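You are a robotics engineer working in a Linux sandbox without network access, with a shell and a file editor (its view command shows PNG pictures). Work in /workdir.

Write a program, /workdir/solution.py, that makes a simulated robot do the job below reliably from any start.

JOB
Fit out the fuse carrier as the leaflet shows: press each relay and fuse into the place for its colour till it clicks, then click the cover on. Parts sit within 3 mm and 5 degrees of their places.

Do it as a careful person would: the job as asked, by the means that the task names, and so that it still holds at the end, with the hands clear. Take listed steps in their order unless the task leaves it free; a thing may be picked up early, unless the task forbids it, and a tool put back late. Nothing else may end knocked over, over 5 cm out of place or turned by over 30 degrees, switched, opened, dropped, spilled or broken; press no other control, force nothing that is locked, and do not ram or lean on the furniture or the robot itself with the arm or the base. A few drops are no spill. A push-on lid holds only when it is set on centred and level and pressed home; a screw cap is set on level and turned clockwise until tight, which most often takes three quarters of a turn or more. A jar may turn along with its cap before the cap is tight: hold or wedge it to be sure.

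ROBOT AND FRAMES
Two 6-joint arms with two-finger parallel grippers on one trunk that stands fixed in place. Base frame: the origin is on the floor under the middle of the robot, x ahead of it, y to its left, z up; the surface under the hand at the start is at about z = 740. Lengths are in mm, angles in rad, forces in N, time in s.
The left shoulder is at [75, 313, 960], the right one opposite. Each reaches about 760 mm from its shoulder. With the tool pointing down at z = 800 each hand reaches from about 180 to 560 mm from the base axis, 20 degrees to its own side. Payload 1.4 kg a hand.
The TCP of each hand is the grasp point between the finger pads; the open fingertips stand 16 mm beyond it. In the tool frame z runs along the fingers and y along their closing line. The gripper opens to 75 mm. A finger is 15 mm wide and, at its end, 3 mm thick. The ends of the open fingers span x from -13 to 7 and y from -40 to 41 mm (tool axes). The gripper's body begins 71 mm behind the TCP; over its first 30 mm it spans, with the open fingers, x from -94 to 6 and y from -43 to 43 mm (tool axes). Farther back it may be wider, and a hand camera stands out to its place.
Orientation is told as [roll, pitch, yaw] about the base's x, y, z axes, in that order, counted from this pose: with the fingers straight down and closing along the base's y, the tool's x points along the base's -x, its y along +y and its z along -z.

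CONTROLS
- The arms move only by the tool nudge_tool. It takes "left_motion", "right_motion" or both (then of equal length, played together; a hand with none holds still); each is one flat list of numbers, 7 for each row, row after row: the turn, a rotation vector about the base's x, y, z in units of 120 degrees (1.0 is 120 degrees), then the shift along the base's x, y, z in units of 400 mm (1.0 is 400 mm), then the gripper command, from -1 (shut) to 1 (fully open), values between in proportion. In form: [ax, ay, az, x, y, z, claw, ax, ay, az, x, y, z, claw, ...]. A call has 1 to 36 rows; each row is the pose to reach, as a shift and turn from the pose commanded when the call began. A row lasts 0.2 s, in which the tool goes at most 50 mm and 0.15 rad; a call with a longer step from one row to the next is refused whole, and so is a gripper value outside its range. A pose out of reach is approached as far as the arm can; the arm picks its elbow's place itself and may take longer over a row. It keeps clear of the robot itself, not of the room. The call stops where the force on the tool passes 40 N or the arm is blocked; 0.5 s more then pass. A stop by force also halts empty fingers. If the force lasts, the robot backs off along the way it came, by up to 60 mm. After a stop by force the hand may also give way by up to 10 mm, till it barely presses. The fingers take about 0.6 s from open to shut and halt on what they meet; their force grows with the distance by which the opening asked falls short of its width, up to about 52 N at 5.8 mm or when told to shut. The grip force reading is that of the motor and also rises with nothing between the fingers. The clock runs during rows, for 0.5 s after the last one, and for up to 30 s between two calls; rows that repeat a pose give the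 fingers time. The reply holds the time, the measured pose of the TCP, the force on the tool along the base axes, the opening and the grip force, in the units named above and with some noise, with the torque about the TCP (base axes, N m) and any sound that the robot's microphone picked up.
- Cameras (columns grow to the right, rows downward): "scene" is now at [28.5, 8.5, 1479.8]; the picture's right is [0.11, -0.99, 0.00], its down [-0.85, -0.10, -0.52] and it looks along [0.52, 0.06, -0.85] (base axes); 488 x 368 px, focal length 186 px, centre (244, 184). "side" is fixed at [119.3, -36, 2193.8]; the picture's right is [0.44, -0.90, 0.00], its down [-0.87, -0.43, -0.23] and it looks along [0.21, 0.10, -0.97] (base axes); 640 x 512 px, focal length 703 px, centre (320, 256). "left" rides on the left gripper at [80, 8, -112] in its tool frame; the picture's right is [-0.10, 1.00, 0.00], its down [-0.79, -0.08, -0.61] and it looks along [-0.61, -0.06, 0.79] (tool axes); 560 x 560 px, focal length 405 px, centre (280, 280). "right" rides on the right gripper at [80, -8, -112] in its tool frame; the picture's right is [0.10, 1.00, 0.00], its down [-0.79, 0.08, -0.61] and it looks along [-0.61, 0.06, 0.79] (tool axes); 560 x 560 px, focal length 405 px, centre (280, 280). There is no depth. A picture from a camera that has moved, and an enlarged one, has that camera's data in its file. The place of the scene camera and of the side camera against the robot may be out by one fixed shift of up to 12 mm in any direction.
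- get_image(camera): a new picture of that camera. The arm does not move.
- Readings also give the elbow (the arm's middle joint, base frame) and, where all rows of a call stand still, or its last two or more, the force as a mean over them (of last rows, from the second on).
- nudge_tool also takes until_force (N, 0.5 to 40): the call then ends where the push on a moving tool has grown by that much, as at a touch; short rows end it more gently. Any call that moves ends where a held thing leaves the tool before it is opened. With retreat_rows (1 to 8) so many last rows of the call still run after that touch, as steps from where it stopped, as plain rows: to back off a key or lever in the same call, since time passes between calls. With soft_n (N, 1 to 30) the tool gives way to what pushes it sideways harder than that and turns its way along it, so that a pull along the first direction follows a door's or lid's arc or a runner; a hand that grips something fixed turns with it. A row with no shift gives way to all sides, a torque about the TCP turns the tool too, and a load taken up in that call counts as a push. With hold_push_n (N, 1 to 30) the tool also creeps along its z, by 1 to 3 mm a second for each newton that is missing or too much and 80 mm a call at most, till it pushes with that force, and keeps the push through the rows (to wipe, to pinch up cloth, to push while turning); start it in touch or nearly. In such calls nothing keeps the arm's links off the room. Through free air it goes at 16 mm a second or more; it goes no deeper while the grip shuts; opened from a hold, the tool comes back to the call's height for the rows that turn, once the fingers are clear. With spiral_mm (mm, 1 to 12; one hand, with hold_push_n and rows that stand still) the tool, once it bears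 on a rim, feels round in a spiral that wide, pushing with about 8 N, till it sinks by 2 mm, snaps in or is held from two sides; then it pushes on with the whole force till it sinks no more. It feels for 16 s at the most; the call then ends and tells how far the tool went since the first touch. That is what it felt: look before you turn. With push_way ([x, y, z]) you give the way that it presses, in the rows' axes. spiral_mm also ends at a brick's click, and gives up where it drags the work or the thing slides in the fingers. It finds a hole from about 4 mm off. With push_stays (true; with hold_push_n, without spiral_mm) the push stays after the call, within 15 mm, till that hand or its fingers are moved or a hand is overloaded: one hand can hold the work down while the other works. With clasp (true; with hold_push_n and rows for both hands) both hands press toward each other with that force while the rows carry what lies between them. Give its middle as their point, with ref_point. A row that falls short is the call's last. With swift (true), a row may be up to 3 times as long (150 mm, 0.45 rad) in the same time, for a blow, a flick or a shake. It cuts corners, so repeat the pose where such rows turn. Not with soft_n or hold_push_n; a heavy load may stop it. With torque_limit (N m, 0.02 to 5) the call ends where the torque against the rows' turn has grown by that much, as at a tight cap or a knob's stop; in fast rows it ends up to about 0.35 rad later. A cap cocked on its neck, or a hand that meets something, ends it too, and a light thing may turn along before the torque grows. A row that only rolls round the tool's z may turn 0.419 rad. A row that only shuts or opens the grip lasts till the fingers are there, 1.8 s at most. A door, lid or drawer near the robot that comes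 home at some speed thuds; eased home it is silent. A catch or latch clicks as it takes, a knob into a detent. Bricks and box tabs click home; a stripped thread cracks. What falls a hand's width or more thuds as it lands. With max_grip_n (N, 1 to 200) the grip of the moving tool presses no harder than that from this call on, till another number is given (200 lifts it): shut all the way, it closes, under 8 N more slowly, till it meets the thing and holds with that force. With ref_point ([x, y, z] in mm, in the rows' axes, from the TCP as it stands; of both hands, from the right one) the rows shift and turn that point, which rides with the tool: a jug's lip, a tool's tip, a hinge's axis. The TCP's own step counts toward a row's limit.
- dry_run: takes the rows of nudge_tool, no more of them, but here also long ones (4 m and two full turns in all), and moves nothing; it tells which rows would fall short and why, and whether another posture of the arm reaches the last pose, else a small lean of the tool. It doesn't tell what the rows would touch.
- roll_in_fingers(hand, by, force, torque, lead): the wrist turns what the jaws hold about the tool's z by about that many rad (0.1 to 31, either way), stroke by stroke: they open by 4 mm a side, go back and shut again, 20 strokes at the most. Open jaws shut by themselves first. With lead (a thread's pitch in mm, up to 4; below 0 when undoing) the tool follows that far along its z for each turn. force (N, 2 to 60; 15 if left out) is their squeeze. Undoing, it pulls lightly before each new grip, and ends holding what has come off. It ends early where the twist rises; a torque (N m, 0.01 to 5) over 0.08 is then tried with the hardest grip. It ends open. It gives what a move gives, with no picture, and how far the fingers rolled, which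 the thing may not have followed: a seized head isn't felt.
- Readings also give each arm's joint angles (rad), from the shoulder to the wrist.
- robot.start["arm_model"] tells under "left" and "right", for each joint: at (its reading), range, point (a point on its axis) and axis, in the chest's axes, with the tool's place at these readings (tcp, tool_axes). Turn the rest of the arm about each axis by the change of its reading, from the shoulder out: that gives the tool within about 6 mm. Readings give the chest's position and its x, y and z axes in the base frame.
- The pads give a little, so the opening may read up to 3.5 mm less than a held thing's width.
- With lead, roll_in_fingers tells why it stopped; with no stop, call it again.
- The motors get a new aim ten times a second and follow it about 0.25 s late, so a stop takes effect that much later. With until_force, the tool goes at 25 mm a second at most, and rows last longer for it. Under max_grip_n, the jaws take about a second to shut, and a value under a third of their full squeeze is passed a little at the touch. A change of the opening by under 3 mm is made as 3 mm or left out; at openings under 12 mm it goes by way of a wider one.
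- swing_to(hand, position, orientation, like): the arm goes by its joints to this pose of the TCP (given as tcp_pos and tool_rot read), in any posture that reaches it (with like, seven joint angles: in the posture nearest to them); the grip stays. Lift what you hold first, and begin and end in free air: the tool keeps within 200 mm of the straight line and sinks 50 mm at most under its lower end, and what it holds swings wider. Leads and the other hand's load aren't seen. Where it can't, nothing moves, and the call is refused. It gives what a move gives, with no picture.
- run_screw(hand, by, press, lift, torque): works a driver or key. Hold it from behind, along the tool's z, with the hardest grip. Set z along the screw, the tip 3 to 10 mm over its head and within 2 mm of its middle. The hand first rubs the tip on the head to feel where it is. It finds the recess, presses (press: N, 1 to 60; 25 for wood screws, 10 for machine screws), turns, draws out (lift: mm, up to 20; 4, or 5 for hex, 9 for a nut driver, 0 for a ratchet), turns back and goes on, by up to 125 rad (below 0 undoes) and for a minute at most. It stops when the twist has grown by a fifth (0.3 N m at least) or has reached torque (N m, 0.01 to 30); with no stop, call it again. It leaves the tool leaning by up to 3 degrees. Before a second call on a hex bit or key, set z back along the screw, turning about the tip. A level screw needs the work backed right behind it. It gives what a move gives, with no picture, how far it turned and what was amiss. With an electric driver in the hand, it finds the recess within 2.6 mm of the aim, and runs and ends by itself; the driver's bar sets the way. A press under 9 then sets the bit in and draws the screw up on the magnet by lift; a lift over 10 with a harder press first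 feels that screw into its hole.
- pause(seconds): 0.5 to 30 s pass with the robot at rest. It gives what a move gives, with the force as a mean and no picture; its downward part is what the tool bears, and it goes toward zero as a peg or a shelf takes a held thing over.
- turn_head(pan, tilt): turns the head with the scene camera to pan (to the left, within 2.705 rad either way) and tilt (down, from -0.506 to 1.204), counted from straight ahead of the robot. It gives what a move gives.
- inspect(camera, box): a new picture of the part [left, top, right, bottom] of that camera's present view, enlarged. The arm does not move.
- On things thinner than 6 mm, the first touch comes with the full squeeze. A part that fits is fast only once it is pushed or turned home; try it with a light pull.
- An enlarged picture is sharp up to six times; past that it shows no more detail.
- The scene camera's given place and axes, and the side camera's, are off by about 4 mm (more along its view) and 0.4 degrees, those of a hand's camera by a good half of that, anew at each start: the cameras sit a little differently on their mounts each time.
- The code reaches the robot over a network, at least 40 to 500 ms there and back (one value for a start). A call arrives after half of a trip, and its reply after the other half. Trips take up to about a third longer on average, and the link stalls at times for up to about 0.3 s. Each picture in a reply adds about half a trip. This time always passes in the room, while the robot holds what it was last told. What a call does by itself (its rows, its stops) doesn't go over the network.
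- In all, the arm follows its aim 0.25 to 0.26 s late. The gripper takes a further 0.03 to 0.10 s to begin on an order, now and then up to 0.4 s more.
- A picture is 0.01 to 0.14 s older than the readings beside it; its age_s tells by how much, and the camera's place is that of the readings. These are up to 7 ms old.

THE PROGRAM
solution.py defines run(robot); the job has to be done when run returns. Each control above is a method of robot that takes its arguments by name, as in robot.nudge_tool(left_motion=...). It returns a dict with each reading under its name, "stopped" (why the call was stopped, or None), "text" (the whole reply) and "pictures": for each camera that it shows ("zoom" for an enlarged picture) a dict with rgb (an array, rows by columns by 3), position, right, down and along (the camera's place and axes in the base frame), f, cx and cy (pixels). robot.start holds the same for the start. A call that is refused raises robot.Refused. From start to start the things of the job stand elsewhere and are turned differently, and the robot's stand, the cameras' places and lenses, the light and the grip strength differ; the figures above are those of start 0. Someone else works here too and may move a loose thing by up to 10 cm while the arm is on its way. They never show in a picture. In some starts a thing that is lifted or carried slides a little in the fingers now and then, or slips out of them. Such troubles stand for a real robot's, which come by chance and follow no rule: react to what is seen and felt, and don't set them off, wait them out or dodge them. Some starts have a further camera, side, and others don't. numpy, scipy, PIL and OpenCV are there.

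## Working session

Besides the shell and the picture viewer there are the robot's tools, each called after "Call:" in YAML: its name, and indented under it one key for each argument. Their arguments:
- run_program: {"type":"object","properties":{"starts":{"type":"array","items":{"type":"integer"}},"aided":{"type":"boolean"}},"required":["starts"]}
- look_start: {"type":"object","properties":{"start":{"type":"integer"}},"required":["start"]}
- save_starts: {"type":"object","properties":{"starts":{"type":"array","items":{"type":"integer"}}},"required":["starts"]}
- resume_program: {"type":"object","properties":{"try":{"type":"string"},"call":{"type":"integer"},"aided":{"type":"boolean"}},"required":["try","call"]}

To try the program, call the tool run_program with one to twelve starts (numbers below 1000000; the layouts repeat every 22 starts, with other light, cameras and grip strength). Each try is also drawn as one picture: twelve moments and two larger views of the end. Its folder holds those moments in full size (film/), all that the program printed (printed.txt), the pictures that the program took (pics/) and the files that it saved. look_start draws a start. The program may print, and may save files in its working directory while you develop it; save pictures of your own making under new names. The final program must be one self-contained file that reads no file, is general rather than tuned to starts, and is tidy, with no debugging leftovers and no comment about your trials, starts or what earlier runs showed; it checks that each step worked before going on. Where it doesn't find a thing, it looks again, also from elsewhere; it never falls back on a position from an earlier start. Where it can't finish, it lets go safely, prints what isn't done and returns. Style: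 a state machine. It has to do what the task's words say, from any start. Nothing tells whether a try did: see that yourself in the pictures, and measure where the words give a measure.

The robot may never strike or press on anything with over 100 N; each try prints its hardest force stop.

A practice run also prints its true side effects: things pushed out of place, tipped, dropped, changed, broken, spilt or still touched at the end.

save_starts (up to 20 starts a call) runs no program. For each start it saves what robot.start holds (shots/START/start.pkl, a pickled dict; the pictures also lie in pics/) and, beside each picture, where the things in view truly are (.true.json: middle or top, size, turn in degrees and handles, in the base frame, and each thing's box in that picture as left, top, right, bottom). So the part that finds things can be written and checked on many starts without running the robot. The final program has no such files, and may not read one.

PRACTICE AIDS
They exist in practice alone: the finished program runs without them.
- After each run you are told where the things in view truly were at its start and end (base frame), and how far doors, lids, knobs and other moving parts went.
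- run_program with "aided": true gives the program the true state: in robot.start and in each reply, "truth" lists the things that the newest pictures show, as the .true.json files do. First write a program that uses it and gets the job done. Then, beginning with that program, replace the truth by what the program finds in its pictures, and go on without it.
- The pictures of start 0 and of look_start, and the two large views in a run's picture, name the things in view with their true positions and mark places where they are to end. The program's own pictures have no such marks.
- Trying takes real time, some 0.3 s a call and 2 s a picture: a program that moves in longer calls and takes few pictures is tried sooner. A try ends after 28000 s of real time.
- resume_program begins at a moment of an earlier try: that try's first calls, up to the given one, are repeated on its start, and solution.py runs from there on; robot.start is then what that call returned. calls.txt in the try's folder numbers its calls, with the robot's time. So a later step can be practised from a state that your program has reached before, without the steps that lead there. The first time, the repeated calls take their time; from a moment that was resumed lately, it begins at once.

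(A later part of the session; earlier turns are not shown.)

```bash
cd /workdir && cat src/l_job.py
```

```text
# ------------------------------------------------------------------ the job

class State(Enum):
    FIND_CARRIER = auto()
    CALIBRATE = auto()
    READ_LEAFLET = auto()
    CHOOSE = auto()
    SEARCH = auto()
    APPROACH = auto()
    DRAG = auto()
    GRASP = auto()
    DECIDE = auto()
    HAND_OVER = auto()
    PUT_DOWN = auto()
    SET_IN = auto()
    PRESS = auto()
    CHECK = auto()
    PRESS_AGAIN = auto()
    REVIEW = auto()
    RECOVER = auto()
    FINISH = auto()
    END = auto()


PARKED = np.array([1.2, -0.3, 1.9, 1.3, 0.0, 0.0])   # the left arm's joints; the right arm mirrors them
HEAD_POSES = [(0.0, 1.0), (0.45, 0.95), (-0.45, 0.95), (0.0, 0.75)]
# Where a part is set down, in turn: along the camera's line of sight, in which its place is least sure, and across it.
PROBES = vectors((0, 0, 1.6, -1.6, 3, -3, 0, 0), (0, 0, 0, 0, 0, 0, 1.5, -1.5))
PUSHES = (22.0, 32.0, 42.0)   # N
LEAST_BITE = 0.3   # the share of the pads that must bear on a part to press it home
# Effort on one socket, in states: after which others get their turn, the most, and what a setback counts for.
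PATIENCE, MOST_EFFORT, SETBACK_EFFORT = 60, 200, 7


class Job:
    """The state machine. Each state is the method of the same name, which returns the next state."""

    def __init__(self, robot):
        self.rig = Rig(robot)
        self.scene = self.planner = None
        self.state = State.FIND_CARRIER
        self.head_turns = 0
        self.calibrated = False
        self.socket = None   # the place that is being filled
        self.thing = None    # the thing for it
        self.reach = None    # the hand's next planned pose on it
        self.seen = None     # the thing's pose as that hand's camera saw it
        self.effort = Counter()
        self.last_setback = self.failed_state = None

    def run(self):
        while self.state is not State.END:
            trace("STATE", self.state.name, self.socket and self.socket.name)
            self.effort[self.socket] += 1
            try:
                self.state = getattr(self, self.state.name.lower())()
                if self.effort[self.socket] > MOST_EFFORT and self.state not in (State.PRESS, State.END):
                    self.state = State.FINISH
            except (Setback, ValueError, cv2.error) as setback:   # the latter two come of a picture with nothing to fit
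                trace("SETBACK", setback)
                self.last_setback, self.failed_state = str(setback), self.state
                self.effort[self.socket] += SETBACK_EFFORT
                self.state = State.RECOVER if self.effort[self.socket] < 1.25 * MOST_EFFORT else State.END
        self.report()

    def report(self):
        sockets = self.scene.sockets if self.scene else []
        if sockets and all(socket.home for socket in sockets):
            print("Done: all relays and fuses and the cover are home.")
        else:
            undone = ", ".join(socket.name for socket in sockets if not socket.home) or "all relays and fuses, cover"
            print(f"Not done: {undone}. Last trouble: {self.last_setback or 'no headway'}.")

    # Moving and looking

    @property
    def holder(self):
        return next((arm for arm in self.rig.arms if arm.part), None)

    def travel(self, arm, joints):
        if stopped := self.rig.follow(arm, self.planner.path(arm, joints) if self.planner else [joints]):
            raise Setback(stopped)
        self.rig.anchor(arm)

    def glide(self, arm, tool, **options):
        if stopped := self.rig.glide(arm, tool, **options):
            raise Setback(stopped)

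    def step_aside(self, arm, move):
        """Shift the tool if there is room for it there; tells whether that worked."""
        tool = shift(move) @ arm.tool
        joints = np.array([arm.joints, arm.joints_for(tool)])
        before, after = self.planner.room(arm, joints, arm.width, self.scene.obstacles())
        return joint_room(joints[1]) > -0.03 and after > min(before, 0) and not self.rig.glide(arm, tool)

    def park(self, *arms):
        for arm in arms:
            joints = PARKED * (np.sign(arm.base[1]), 1, 1, 1, 1, 1)
            if np.abs(arm.joints - joints).max() > 0.06:
                self.travel(arm, joints)

    def let_go(self, arm, gap=5.0):
        self.rig.set_opening(arm, min(arm.spread + 2 * gap, FULL_OPENING))
        arm.part = arm.hold = None

    def blockers(self, camera):
        """The robot's own bulk, as far as it may hide things from a camera."""
        margin = 4.0 if self.calibrated else 30.0
        solids = [TRUNK[0].grown(max(margin, 16))]
        for arm in self.rig.arms:
            if arm.name == camera:
                solids += [solid.grown(1.0) for solid in arm.solids()[:5]]
            else:
                solids += [solid.grown(margin) for solid in arm.solids()]
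        return solids

    def look_at(self, camera, shape, frame, border):
        return self.rig.look(camera, (place(frame, shape.corners)[:, None] + border * COMPASS).reshape(-1, 3))

    def turn_head(self):
        self.rig.turn_head(*HEAD_POSES[self.head_turns % len(HEAD_POSES)])
        self.head_turns += 1

    def survey(self):
        self.park(*self.rig.arms)
        self.scene.overview = self.rig.panorama(np.vstack([WORK_AREA, (950, 0, TABLE_HEIGHT + 270)]), zoom=4)
        self.scene.update(self.scene.overview, self.blockers("scene"))

    def align_head(self):
        """Correct the head camera's pose so that it sees the carrier where it is known to be."""
        carrier = self.scene.carrier
        view = self.rig.look("scene", place(carrier, corners((-170, 170), (-100, 100), 0)))
        seen = fit_carrier(view, match_carrier(view, carrier, 30), spread_of(20, 0.01), self.scene.seated())
        if seen is None:
            raise Setback("the head camera doesn't make out the carrier")
        self.rig.head_error = self.rig.head_error @ inverse(view.frame) @ carrier @ inverse(seen) @ view.frame

    def sight_carrier(self, arm):
        """The carrier's pose as this hand's camera sees it now, or None."""
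        view = self.rig.look(arm.name)
        blockers = self.blockers(arm.name) + self.scene.solids()[len(CARRIER_SOLIDS):]
        blockers += [piece.at(arm.tool @ arm.hold) for piece in arm.part.shape.opaque] if arm.part else []
        spread = spread_of(4, 0.01)
        seen = fit_carrier(view, self.scene.carrier, spread, blockers)
        if seen is None:
            seen = fit_carrier(view, match_carrier(view, self.scene.carrier, 12), spread, blockers)
        return seen

    def sight_seat(self, arm):
        """Measure the held part and its seat against each other; gives the seat's pose, or None."""
        self.check_hold(arm)
        carrier = self.sight_carrier(arm)
        if self.socket.shape is COVER:
            carrier = self.scene.carrier if carrier is None else carrier
            self.sight_cover(arm, carrier)
        return None if carrier is None else carrier @ self.reach.frame

    def sight_cover(self, arm, carrier):
        """Measure the held cover against the carrier with the head's camera, which alone sees the whole of it."""
        frame = arm.tool @ arm.hold
        view = self.look_at("scene", COVER, frame, 15)
        view.frame = carrier @ inverse(self.scene.carrier) @ view.frame
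        patch = Patch(view, place(frame, COVER.middle), COVER.radius + 15, "dark", self.blockers("scene"), 330)
        *move, roll, pitch = grid(*[(-3, 0, 3)] * 3, *[(-0.045, 0, 0.045)] * 2)
        rivals = frame @ shift(vectors(*move) + COVER.middle) @ turn(0, roll) @ turn(1, pitch) @ shift(-COVER.middle)
        fit = patch.choose(COVER, frame, rivals, spread_of((3, 3, 1), 0.02), 3.0, 8)
        trace("  head sees cover", fit.support, fit.shown, offset_between(frame, fit.frame) / [1, 1, 1, DEG, DEG, DEG], to_twist(inverse(carrier) @ fit.frame))
        if fit.support > 0.4:
            arm.hold = inverse(arm.tool) @ fit.frame

    def sight_socket(self, socket, arm=None):
        """The fit of the part in a socket, in a hand's camera or the head's; None if the carrier isn't made out."""
        scene, shape, seat = self.scene, socket.shape, self.scene.carrier @ socket.seat
        camera, carrier = (arm.name, self.sight_carrier(arm)) if arm else ("scene", scene.carrier)
        if carrier is None:
            return None
        if not arm:
            self.park(*self.rig.arms)
        view = self.look_at(camera, shape, carrier @ socket.seat, 14)
        view.frame = scene.carrier @ inverse(carrier) @ view.frame
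        others = [] if shape is COVER else scene.solids(socket)[len(CARRIER_SOLIDS):]
        patch = Patch(view, place(seat, shape.middle), shape.radius + 14, socket.colour,
                      self.blockers(camera) + others, 250)
        spread = spread_of((0.5, 0.5, 3), 0.04) if arm else spread_of((0.05, 0.05, 3), 0.03)
        fit = best_of(patch.refine(shape, raised(seat, height), spread, 2.0) for height in (0, 3, 6, 9))
        fit = scene.vetted(view, shape, socket.colour, fit, self.blockers(camera), socket)
        trace("  sits", socket.name, socket.clicked, fit.support, fit.fill, fit.shown, offset_between(seat, fit.frame) / [1, 1, 1, DEG, DEG, DEG])
        return fit

    def check_grip(self, arm):
        if not -5.0 < arm.width - arm.spread < 2.5:
            arm.part = arm.hold = None
            raise Setback(f"the fingers are {arm.width:.0f} mm apart, so they don't hold the part")

    def check_hold(self, arm):
        """See that the hand still holds its part, and measure how it sits in the fingers."""
        self.check_grip(arm)
        shape = arm.part.shape
        view = self.look_at(arm.name, shape, arm.tool @ arm.hold, 8)
        tool, blockers = arm.tool, self.blockers(arm.name)
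        blockers += [s for s in self.scene.seated() if s.hides(place(tool @ arm.hold, shape.corners), view.eye).any()]
        patch = Patch(view, place(tool @ arm.hold, shape.middle), shape.radius + 8, arm.part.colour, blockers, 220)

        def best_fit(angles, depth, tilt):
            x, z, angle = grid((-3, 0, 3), 0 if shape is COVER else (-3, 0, 3, 6), np.radians(angles))
            rivals = tool @ shift(vectors(x, 0, z + 8)) @ turn(1, angle) @ shift(-8 * EZ) @ arm.hold
            spread = spread_of((3, 0.5, 0.02 if shape is COVER else depth), (0.008, tilt, 0.008),
                               tool @ TOWARD_FINGERTIPS)
            return patch.choose(shape, tool @ arm.hold, rivals, spread, 2.0, 2 + len(angles))

        fit = best_fit([0], 0.5, 0.001)
        if fit.support < 0.7:   # a turn between the pads is hard to see, so it takes clear evidence
            turned = best_fit([-20, -10, 0, 10, 20], 3, 0.05)
            fit = turned if turned.support > 0.45 and turned.score > fit.score + 0.15 * abs(fit.score) + 3 else fit
        trace("  hold", arm.name, arm.width, fit.support, fit.fill, fit.shown, offset_between(arm.hold, inverse(tool) @ fit.frame) / [1, 1, 1, DEG, DEG, DEG])
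        if fit.support < 0.3:
            raise Setback("the held part isn't made out")
        arm.hold = inverse(tool) @ fit.frame

    def close_on(self, arm, thing, frame):
        """Shut the fingers on a thing at this pose, which centres and squares it between them."""
        hold = inverse(arm.tool) @ frame
        self.rig.set_opening(arm, 0.0)
        face = hold[:3, np.abs(hold[1, :3]).argmax()]
        middle = place(hold, thing.shape.middle)
        square = from_twist(np.r_[0, 0, 0, np.cross(face * np.sign(face[1]), EY)])
        arm.part, arm.hold = thing, shift(middle * (1, 0, 1)) @ square @ shift(-middle) @ hold
        self.check_grip(arm)

    def settle(self, arm, tool, tolerance, axis, tries=4):
        """Glide to a pose till the tool is within a tolerance of it, across an axis; gives a lead to go on with."""
        lead = np.zeros(3)
        for attempt in range(tries):
            self.glide(arm, shift(lead) @ tool)
            miss = place(arm.tool, FINGERTIP) - place(tool, FINGERTIP)
            trace("  settle", miss)
            if length(np.cross(miss, axis)) < tolerance and abs(miss @ axis) < 2.5 * tolerance:
                break
            lead -= 0.5 * np.clip(miss, -3, 3) * (attempt > 0)
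        return 0.6 * lead

    def push_home(self, arm, tool, point):
        """Push straight down, harder each time, till the part clicks."""
        clicks = self.rig.clicks
        for force in PUSHES:
            stopped = self.rig.push(arm, tool, point, force)
            trace("  push", force, self.rig.clicks - clicks, offset_between(tool, arm.tool) / [1, 1, 1, DEG, DEG, DEG], arm.force)
            if self.rig.clicks > clicks or stopped or (arm.tool - tool)[2, 3] > 7:
                break
        self.socket.clicked |= self.rig.clicks > clicks

    # The states

    def find_carrier(self):
        rig = self.rig
        self.park(*rig.arms)
        self.turn_head()
        rig.balance_on_table([rig.picture("scene")], TABLE_HEIGHT, [])
        for guess in carrier_guesses(rig.look("scene", corners((250, 800), (-480, 480), TABLE_HEIGHT)), TABLE_HEIGHT):
            view = rig.look("scene", place(guess, corners((-175, 175), (-105, 105), 0)))
            for half_turn in HALF_TURNS:
                seen = fit_carrier(view, match_carrier(view, guess @ half_turn, 40), spread_of(20, 0.02), rough=True)
                if seen is not None:
                    top = (*seen[:2, 3], TABLE_HEIGHT + CARRIER_HEIGHT)
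                    self.scene = Scene(shift(top) @ turn(2, heading(seen[:3, 0])))
                    self.planner = Planner(rig, self.scene)
                    self.align_head()
                    self.survey()
                    return State.CALIBRATE
        raise Setback("the carrier isn't in sight")

    def calibrate(self):
        rig, scene = self.rig, self.scene
        calibration = Calibration(rig.arms, scene.carrier)
        for arm in rig.arms:
            rig.set_opening(arm, FULL_OPENING)
            views, postures, sightings = [], [], calibration.sightings[arm.name]

            def liking(joints, sights):
                if len(sightings) < 2:
                    return -3 * sights[:, 2] - abs(joints[:, 5] - (0.7, -0.7, 0.0)[len(views) % 3])
                weights = np.array([1, 1, 1, 1, 1.5, 0.7])
                return cdist(joints * weights, postures * weights).min(1) - 1.5 * sights[:, 2]

            while len(sightings) < 12:
                distances = (300, 380) if len(sightings) < 2 else (190, 300)
                joints = self.planner.vantage(arm, calibration.carrier[:3, 3], distances, liking)
                if joints is None or len(views) > 24:
                    raise Setback("too few views of the carrier")
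                self.travel(arm, joints)
                view = rig.look(arm.name)
                views.append(view)
                postures.append(joints)
                rough = len(sightings) < 3
                guess = match_carrier(view, calibration.carrier, 60 if rough else 20)
                seen = fit_carrier(view, guess, spread_of(30, 0.2), rough=rough)
< truncated lines 297-394 >
...hing))
            view = self.look_at(arm.name, thing.shape, thing.frame, 22)
            fit = scene.examine(view, thing, self.blockers(arm.name))
            if fit is None:
                scene.forget(thing)
                scene.discover(self.rig.look(arm.name), self.blockers(arm.name))
                raise Setback("the thing isn't where it was")
            self.seen = min(fit.frame @ HALF_TURNS, key=lambda frame: length(offset_between(thing.frame, frame)[3:]))
            change = offset_between(tool, self.seen @ reach.grip)
            trace("  seen", fit.support, fit.fill, fit.shown, change / [1, 1, 1, DEG, DEG, DEG], place(self.seen, thing.shape.corners)[:, 2].min() - scene.table)
            thing.frame = scene.settled(thing.shape, self.seen, view)
            near = length(change[:3]) < leeway and length(change[3:]) < (5 + leeway / 2) * DEG
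            if near and joint_room(arm.joints_for(self.seen @ reach.grip)) > -0.06:
                return State.GRASP if reach.opening else State.DRAG
        raise Setback("the thing's pose stays unclear")

    def drag(self):
        arm, thing = self.reach.arm, self.thing
        start = self.seen @ self.reach.grip
        move = (self.reach.frame - thing.frame)[:3, 3] * (1, 1, 0)
        self.planner.drags.append((thing.middle, unit(move)))
        self.settle(arm, backed(start, 12), 1.5, start[:3, 2])
        self.glide(arm, raised(start, -1))
        for _ in range(int(length(move) / 45 + 0.8)):   # in short strokes, so that a snag can't wind the soft arm up
            rest = move - (arm.tool - start)[:3, 3] * (1, 1, 0)
            aim = move - unit(rest) * max(length(rest) - 55, 0)
            self.glide(arm, raised(shift(aim) @ start, -1), pace=5.0, force=self.reach.force)
        thing.frame = shift((arm.tool - start)[:3, 3] * (1, 1, 0)) @ thing.frame
        self.glide(arm, raised(backed(arm.tool, 15), 20))
        thing.setbacks = 0
        return State.CHOOSE

    def grasp(self):
        arm, thing = self.reach.arm, self.thing
        tool = self.seen @ self.reach.grip
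        lead = self.settle(arm, short_of(tool, thing.shape, 12 if thing.shape is FUSE else 20), 1.2, tool[:3, 2])
        for beyond in (0, 1, 1):
            self.glide(arm, backed(shift(lead) @ tool, -beyond))
            if (short := (tool - arm.tool)[:3, 3] @ tool[:3, 2]) < 1.2:
                break
        trace("  at grasp", offset_between(tool, arm.tool) / [1, 1, 1, DEG, DEG, DEG], arm.force, short)
        if short > (3.5 if thing.shape is FUSE else 6):
            raise Setback("the fingers don't get down round the thing")
        self.close_on(arm, thing, self.seen)
        self.scene.things.remove(thing)
        tool = arm.tool
        for pull in (0.0, 15.0):
            self.glide(arm, raised(backed(tool, 5), 30), force=-pull)
            trace("  lifted", pull, (arm.tool - tool)[:3, 3], arm.force)
            if (arm.tool - tool)[2, 3] > 12:
                return State.DECIDE
        self.glide(arm, tool)
        self.let_go(arm)
        self.scene.things.append(thing)
        raise Setback("the thing doesn't come up")

    def decide(self):
        """With a thing in the hand: seat it, pass it to the other hand, or lay it down for a better grip."""
        arm, planner, socket = self.holder, self.planner, self.socket
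        self.check_hold(arm)
        if not self.scene.due(socket):
            return State.PUT_DOWN
        held, grips = Grips.of(arm), GRIPS[socket.shape]
        (cost,), (seat,) = planner.seatings(arm, held, socket)
        trace("  held", held.axis, held.angle / DEG, held.bite, place(held.tools[0], FINGERTIP), cost)
        if np.isfinite(cost) and held.bite[0] > LEAST_BITE:
            self.reach = Reach(arm, held.tools[0], 0.0, seat)
            return State.SET_IN
        if held.from_side[0] and socket.shape is not COVER:
            own, wanted = (planner.seatings(a, grips, socket)[0] for a in (arm, self.rig.other(arm)))
            if np.isinf(np.minimum(own, wanted)[grips.axis != held.axis[0]]).all():
                wanted = np.where(abs(grips.angle + 0.15) < 0.3, 1 - grips.bite, np.inf)   # to stand it on the table
            self.reach = planner.handover(arm, wanted)
            if self.reach:
                return State.HAND_OVER
        return State.PUT_DOWN

    def hand_over(self):
        giver, reach = self.holder, self.reach
        taker, part = reach.arm, giver.part
        self.park(taker)
        self.travel(giver, giver.joints_for(reach.frame @ inverse(giver.hold)))
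        taker.opening = reach.opening
        self.travel(taker, taker.joints_for(backed(reach.frame @ reach.grip)))
        planned = giver.hold
        self.check_hold(giver)
        slide = offset_between(planned, giver.hold)
        if length(slide[:3]) > 4 or length(slide[3:]) > 8 * DEG:
            raise Setback("the part has slid in the fingers")
        frame = giver.tool @ giver.hold
        for distance in (19, 0):
            view = self.look_at(taker.name, part.shape, frame, 12)
            patch = Patch(view, place(frame, part.shape.middle), part.shape.radius + 12, part.colour,
                          self.blockers(taker.name))
            spread = spread_of(3, (0.003, 0.003, 0.015), view.frame)
            fit = best_of([patch.refine(part.shape, frame, spread, 4),
                           patch.search(part.shape, [frame], spread, level=False)])
            trace("  taker sees", fit.support, fit.fill, fit.shown, offset_between(frame, fit.frame) / [1, 1, 1, DEG, DEG, DEG])
            if fit.support < 0.35 or length((fit.frame - frame)[:3, 3]) > 12:
                raise Setback("the taking hand doesn't make out the part")
            tool, seen_hold = fit.frame @ reach.grip, inverse(giver.tool) @ fit.frame
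            self.settle(taker, backed(tool, distance), 1.2, tool[:3, 2], 3)
            frame = giver.tool @ seen_hold   # the giving arm yields if the hands touch
        if Grips(part.shape, (inverse(frame) @ taker.tool)[None]).bite[0] < LEAST_BITE:
            self.glide(taker, backed(taker.tool))
            return State.PUT_DOWN
        self.close_on(taker, part, frame)
        self.let_go(giver)
        for arm, way in ((giver, -giver.tool[:3, 2]), (giver, -frame[:3, 2]),
                         (taker, frame[:3, 2]), (taker, giver.tool[:3, 2])):
            if self.step_aside(arm, 45 * way):
                break
        self.park(giver)
        return State.DECIDE

    def put_down(self):
        arm = self.holder
        thing = self.thing = arm.part
        self.socket.dead_ends.append((arm, Grips.of(arm)))
        frame = self.planner.put_down(arm, self.planner.steps_to_go(self.socket))
        self.park(self.rig.other(arm))
        self.travel(arm, arm.joints_for(raised(frame @ inverse(arm.hold), STANDOFF)))
        self.glide(arm, raised(frame @ inverse(arm.hold), 10))
        self.glide(arm, raised(frame @ inverse(arm.hold), -3), pace=3.0)
        trace("  laid", offset_between(frame, arm.tool @ arm.hold) / [1, 1, 1, DEG, DEG, DEG], frame[:3, 3])
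        thing.frame, thing.setbacks = frame, 0
        self.let_go(arm, 6.0)
        self.scene.things.append(thing)
        self.glide(arm, backed(arm.tool))
        if self.socket.landings:   # something may stand in its place
            return State.CHECK
        return State.APPROACH if self.scene.due(self.socket) else State.CHOOSE

    def set_in(self):
        """Bring the part over its place by sight and lower it till its blades or rim are in."""
        arm, socket = self.holder, self.socket
        entry, hover = socket.depth(socket.seat), 9 if socket.shape is COVER else 4
        self.park(self.rig.other(arm))
        tool = self.scene.carrier @ self.reach.frame @ inverse(arm.hold)
        self.travel(arm, arm.joints_for(raised(tool, entry + 28 + 2 * hover)))
        bias = np.zeros(3)
        for _ in range(6):
            for height in (6, 40, 80):
                self.glide(arm, raised(tool, entry + hover + height))
                if (seat := self.sight_seat(arm)) is not None:
                    break
            else:
                raise Setback("the hand's camera doesn't make out the carrier")
            sight = turn(2, heading(seat[:3, 3] - (arm.tool @ arm.mount)[:3, 3]))
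            self.seen = shift(place(sight, PROBES[socket.landings % len(PROBES)])) @ seat
            socket.landings += 1
            tool = self.seen @ inverse(arm.hold)
            lead = (self.settle(arm, raised(tool, entry + hover), 1.0, EZ, 3) - bias) * (1, 1, 0)
            clicks = self.rig.clicks
            self.glide(arm, raised(shift(lead) @ tool, entry - 2.5), pace=1.5)
            miss = (arm.tool @ arm.hold - self.seen)[:3, 3]
            trace("  landed", entry - miss[2], miss, arm.force)
            bias = np.clip(bias + 0.3 * miss, -1.2, 1.2)
            for force, least in ((6.0, -3.0), (10.0, 0.2 * entry)):
                if length(miss[:2]) > 2.5 or entry - miss[2] < least:
                    break
                if stopped := self.rig.push(arm, raised(tool, 0.4 * entry), self.seen[:3, 3], force):
                    raise Setback(stopped)
                miss = (arm.tool @ arm.hold - self.seen)[:3, 3]
                trace("  borne", entry - miss[2], miss, arm.force)
                socket.clicked = self.rig.clicks > clicks
                if socket.clicked or miss[2] < 0.58 * entry:
                    return State.PRESS
        self.last_setback = "the part doesn't go in"
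        arm.troubles.append(arm.joints)
        self.glide(arm, raised(tool, entry + STANDOFF))
        return State.PUT_DOWN

    def press(self):
        """Press the part home and let go; one that neither clicks nor stands in its place is lifted off again."""
        arm, socket = self.holder, self.socket
        self.push_home(arm, self.seen @ inverse(arm.hold), self.seen[:3, 3])
        if not socket.clicked and (seat := self.sight_seat(arm)) is not None:
            depth = socket.depth(socket.seat @ inverse(seat) @ arm.tool @ arm.hold)
            trace("  no click", depth)
            if depth < 2:
                raise Setback("the part has caught beside its place")
        self.let_go(arm, 4.0)
        socket.filled, socket.doubted, socket.presses = True, False, 0
        self.glide(arm, backed(arm.tool))
        return State.CHECK

    def check(self):
        """See how the part sits in its place: with the hand's camera and, if that leaves a doubt, with the head's."""
        socket, scene, fits = self.socket, self.scene, []
        near = [arm for arm in self.rig.arms if length((arm.tool - scene.carrier @ socket.seat)[:3, 3]) < 150]
        for arm in near * (socket.shape is not COVER) + [None]:
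            fit = self.sight_socket(socket, arm)
            if fit and (fit.fill > 0.4 if socket.clicked else fit.fill + fit.support > 1.15):
                fits.append(fit)
                latched = (socket.clicked or socket.presses > 1) and not socket.doubted
                if latched and socket.holds(inverse(scene.carrier) @ fit.frame):
                    socket.filled = socket.home = True
                    for each in self.rig.arms:
                        each.troubles.clear()
                    return State.REVIEW if sum(not s.home for s in scene.sockets) == 1 else State.CHOOSE
        socket.filled = bool(fits) and (socket.filled or socket.clicked) and socket.presses < 3
        if not fits:
            self.last_setback, socket.clicked = "the part isn't in its place", False
            return State.CHOOSE
        self.seen = max(fits, key=lambda fit: fit.support).frame
        if socket.filled:
            return State.PRESS_AGAIN
        self.thing = Thing(socket.shape, socket.colour, self.seen)
        scene.things.append(self.thing)
        return State.APPROACH

    def review(self):
        """Before the cover goes on, see that all the parts are still home."""
        for socket in self.scene.sockets[:-1]:
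            fit = self.sight_socket(socket)
            if fit.fill < 0.3 or (socket.presses < 2 and not socket.holds(inverse(self.scene.carrier) @ fit.frame)):
                self.socket, self.seen, socket.home = socket, fit.frame, False
                return State.PRESS_AGAIN if fit.fill > 0.4 else State.CHECK
        return State.CHOOSE

    def press_again(self):
        """Press a part that stands in its place, but not home, with the shut fingertips."""
        socket = self.socket
        socket.presses, socket.doubted = socket.presses + 1, False
        thing = Thing(socket.shape, socket.colour, self.seen)
        obstacles = self.scene.obstacles(socket)
        self.reach = reach = self.planner.touch(thing, [self.seen], obstacles, thing.top_spots()[:1], PUSHES[0])
        if reach is None:
            raise Setback("the part's top is out of reach")
        arm, tool = reach.arm, self.seen @ reach.grip
        self.park(self.rig.other(arm))
        arm.opening = 0.0
        self.travel(arm, arm.joints_for(raised(tool, STANDOFF)))
        self.settle(arm, raised(tool, 9), 1.0, EZ)
        self.glide(arm, raised(tool, -2), pace=2.0)
        self.push_home(arm, tool, thing.middle)
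        self.glide(arm, raised(tool, 20))
        self.rig.set_opening(arm, 50.0)
        return State.CHECK

    def recover(self):
        """After a setback: get the hands clear, and go on from what is then found."""
        if self.thing:
            self.thing.setbacks += 1
        if not self.calibrated:
            return State.FIND_CARRIER
        for arm in self.rig.arms:
            if arm.part and (self.rig.other(arm).part or arm.width < arm.spread - 5):
                self.let_go(arm)
            arm.troubles.append(arm.joints)
            obstacles = self.scene.obstacles() + ([] if arm.part else self.rig.other(arm).solids())
            if self.planner.room(arm, arm.joints, arm.width, obstacles, load_skin(arm)) < (10 if arm.part else 25):
                back, inward = -arm.tool[:3, 2], unit((arm.base - arm.tool[:3, 3]) * (1, 1, 0))
                if not arm.part:
                    self.rig.set_opening(arm, min(max(arm.opening, arm.width + 8), FULL_OPENING))
                for way in (EZ if arm.part else back, unit(back + EZ), unit(back + inward)):
                    if self.step_aside(arm, STANDOFF * way):
                        break
        if self.holder:
            return State.DECIDE if self.thing.setbacks % 3 else State.PUT_DOWN
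        if self.failed_state in (State.SEARCH, State.SET_IN, State.PRESS, State.PRESS_AGAIN):
            return State.CHECK   # the part may stand in its place
        return State.CHOOSE if self.scene.sockets else State.READ_LEAFLET

    def finish(self):
        """Lay down what is still held, and take the hands away."""
        if self.holder:
            self.put_down()
        self.park(*self.rig.arms)
        return State.END


def run(robot):
    Job(robot).run()
```

```bash
cd /workdir && sed -n 295,398p src/l_job.py
```

```text
                guess = match_carrier(view, calibration.carrier, 60 if rough else 20)
                seen = fit_carrier(view, guess, spread_of(30, 0.2), rough=rough)
                if seen is not None:
                    calibration.add(arm, view, seen)
            tips = find_fingertips([view.rgb for view in views], views[0], arm.drawn_mount, arm.width)
            if tips is not None:
                trace("tips", place(arm.drawn_mount, tips), place(arm.mount, tips))
                calibration.fingertips[arm.name] = tips
            rig.balance_on_table(views[3:], scene.table, scene.solids())
            self.park(arm)
        calibration.solve()
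        trace("calibrated", calibration.carrier[:3, 3], [(a.errors[0] / DEG, a.errors[3, :3]) for a in rig.arms])
        self.calibration = calibration  # DEV
        scene.carrier_moved(calibration.carrier)
        self.align_head()
        self.calibrated = True
        return State.READ_LEAFLET

    def read_leaflet(self):
        scene = self.scene
        for leaflet in scene.all_of(LEAFLET):
            view = self.rig.look("scene", place(leaflet.frame @ PLAN_ON_LEAFLET, 1.5 * PLAN.corners))
            if colours := read_plan(view, leaflet.frame):
                scene.sockets = [Socket(f"K{k + 1}", RELAY, colours[k], shift(spot), 0)
                                 for k, spot in enumerate(RELAY_PLACES)]
                scene.sockets += [Socket(f"F{k + 1}", FUSE, colours[len(RELAY_PLACES) + k], shift(spot), 1 + k // 4)
                                  for k, spot in enumerate(FUSE_PLACES)]
                scene.sockets.append(Socket("cover", COVER, "dark", shift(COVER_SEAT * EZ), 3))
                scene.things = [t for t in scene.things if t.shape not in RESTS or scene.wants(t.shape, t.colour)]
                return State.CHOOSE
        self.turn_head()
        self.align_head()
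        self.survey()
        raise Setback("the leaflet can't be read")

    def choose(self):
        """Take the next place in the leaflet's order, and the thing for it that is easiest to get.

        A part that lies on the carrier or close behind it is fetched first, as seated ones would hem it in.
        """
        scene = self.scene
        if self.rig.popped:
            self.rig.popped = False
            for socket in scene.sockets[-1:] if scene.sockets[-1].filled else scene.sockets:
                socket.home, socket.doubted, socket.presses = False, socket.filled, 0
        undone = sorted((s for s in scene.sockets if not s.home), key=lambda s: (s.step, self.effort[s] // PATIENCE))
        if not undone:
            return State.FINISH
        self.survey()
        for socket in sorted(undone, key=lambda s: s.shape is RELAY):
            for thing in scene.all_of(socket.shape, socket.colour):
                if scene.by_carrier(thing) and not socket.filled and self.effort[socket] < PATIENCE:
                    self.socket, self.thing = socket, thing
                    return State.APPROACH
        self.socket = socket = undone[0]
        if socket.filled:
            return State.CHECK
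        things = scene.all_of(socket.shape, socket.colour)
        if not things:
            return State.SEARCH
        steps = self.planner.steps_to_go(socket)
        self.thing = min(things, key=lambda t: min(self.planner.pick(t, steps)[1], 9) + t.setbacks - 4 * t.support)
        return State.APPROACH

    def search(self):
        """Look with the hands' cameras where the head can't see."""
        scene, socket = self.scene, self.socket
        spots = list(place(scene.carrier, [(-90, 85, -35), (90, 85, -35), (0, 0, 0), (-170, 0, -35), (170, 0, -35)]))
        spots += [thing.middle + 40 * EX for thing in scene.things if thing.shape in RACKS + [COVER]]
        spots += list(corners((220, 420, 620), (-550, -200, 200, 550), scene.table))
        for spot in np.roll(spots, -socket.looks, 0):
            socket.looks += 1
            arm = min(self.rig.arms, key=lambda a: length(spot - a.base))
            self.park(self.rig.other(arm))
            joints = self.planner.vantage(arm, spot, (240, 380), lambda _, sights: -4 * sights[:, 2])
            if joints is not None:
                self.travel(arm, joints)
                scene.rediscover(self.rig.look(arm.name), socket.colour, self.blockers(arm.name))
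                if things := scene.all_of(socket.shape, socket.colour):
                    self.thing = things[0]
                    return State.APPROACH
        raise Setback(f"no {socket.colour} {socket.shape.name} is to be seen")

    def approach(self):
        """Bring a hand up to the thing and look at it from there, till plan and sight agree."""
        thing, scene, planner = self.thing, self.scene, self.planner
        steps = planner.steps_to_go(self.socket)
        for leeway in (7, 11, 15, 19):
            reach = planner.pick(thing, steps)[0]
            if reach is None or thing.setbacks >= 3:
                reach = planner.drag(thing, steps) or reach
            if reach is None:
                scene.forget(thing)
                raise Setback("the thing is out of reach")
            self.reach = reach
            arm, tool = reach.arm, thing.frame @ reach.grip
            trace("  reach", arm.name, thing.colour, thing.middle, reach.opening, Grips(thing.shape, reach.grip[None]).angle / DEG)
            self.park(self.rig.other(arm))
            arm.opening = reach.opening
            self.travel(arm, planner.lookout(arm, tool, thing))
            view = self.look_at(arm.name, thing.shape, thing.frame, 22)
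            fit = scene.examine(view, thing, self.blockers(arm.name))
            if fit is None:
                scene.forget(thing)
```

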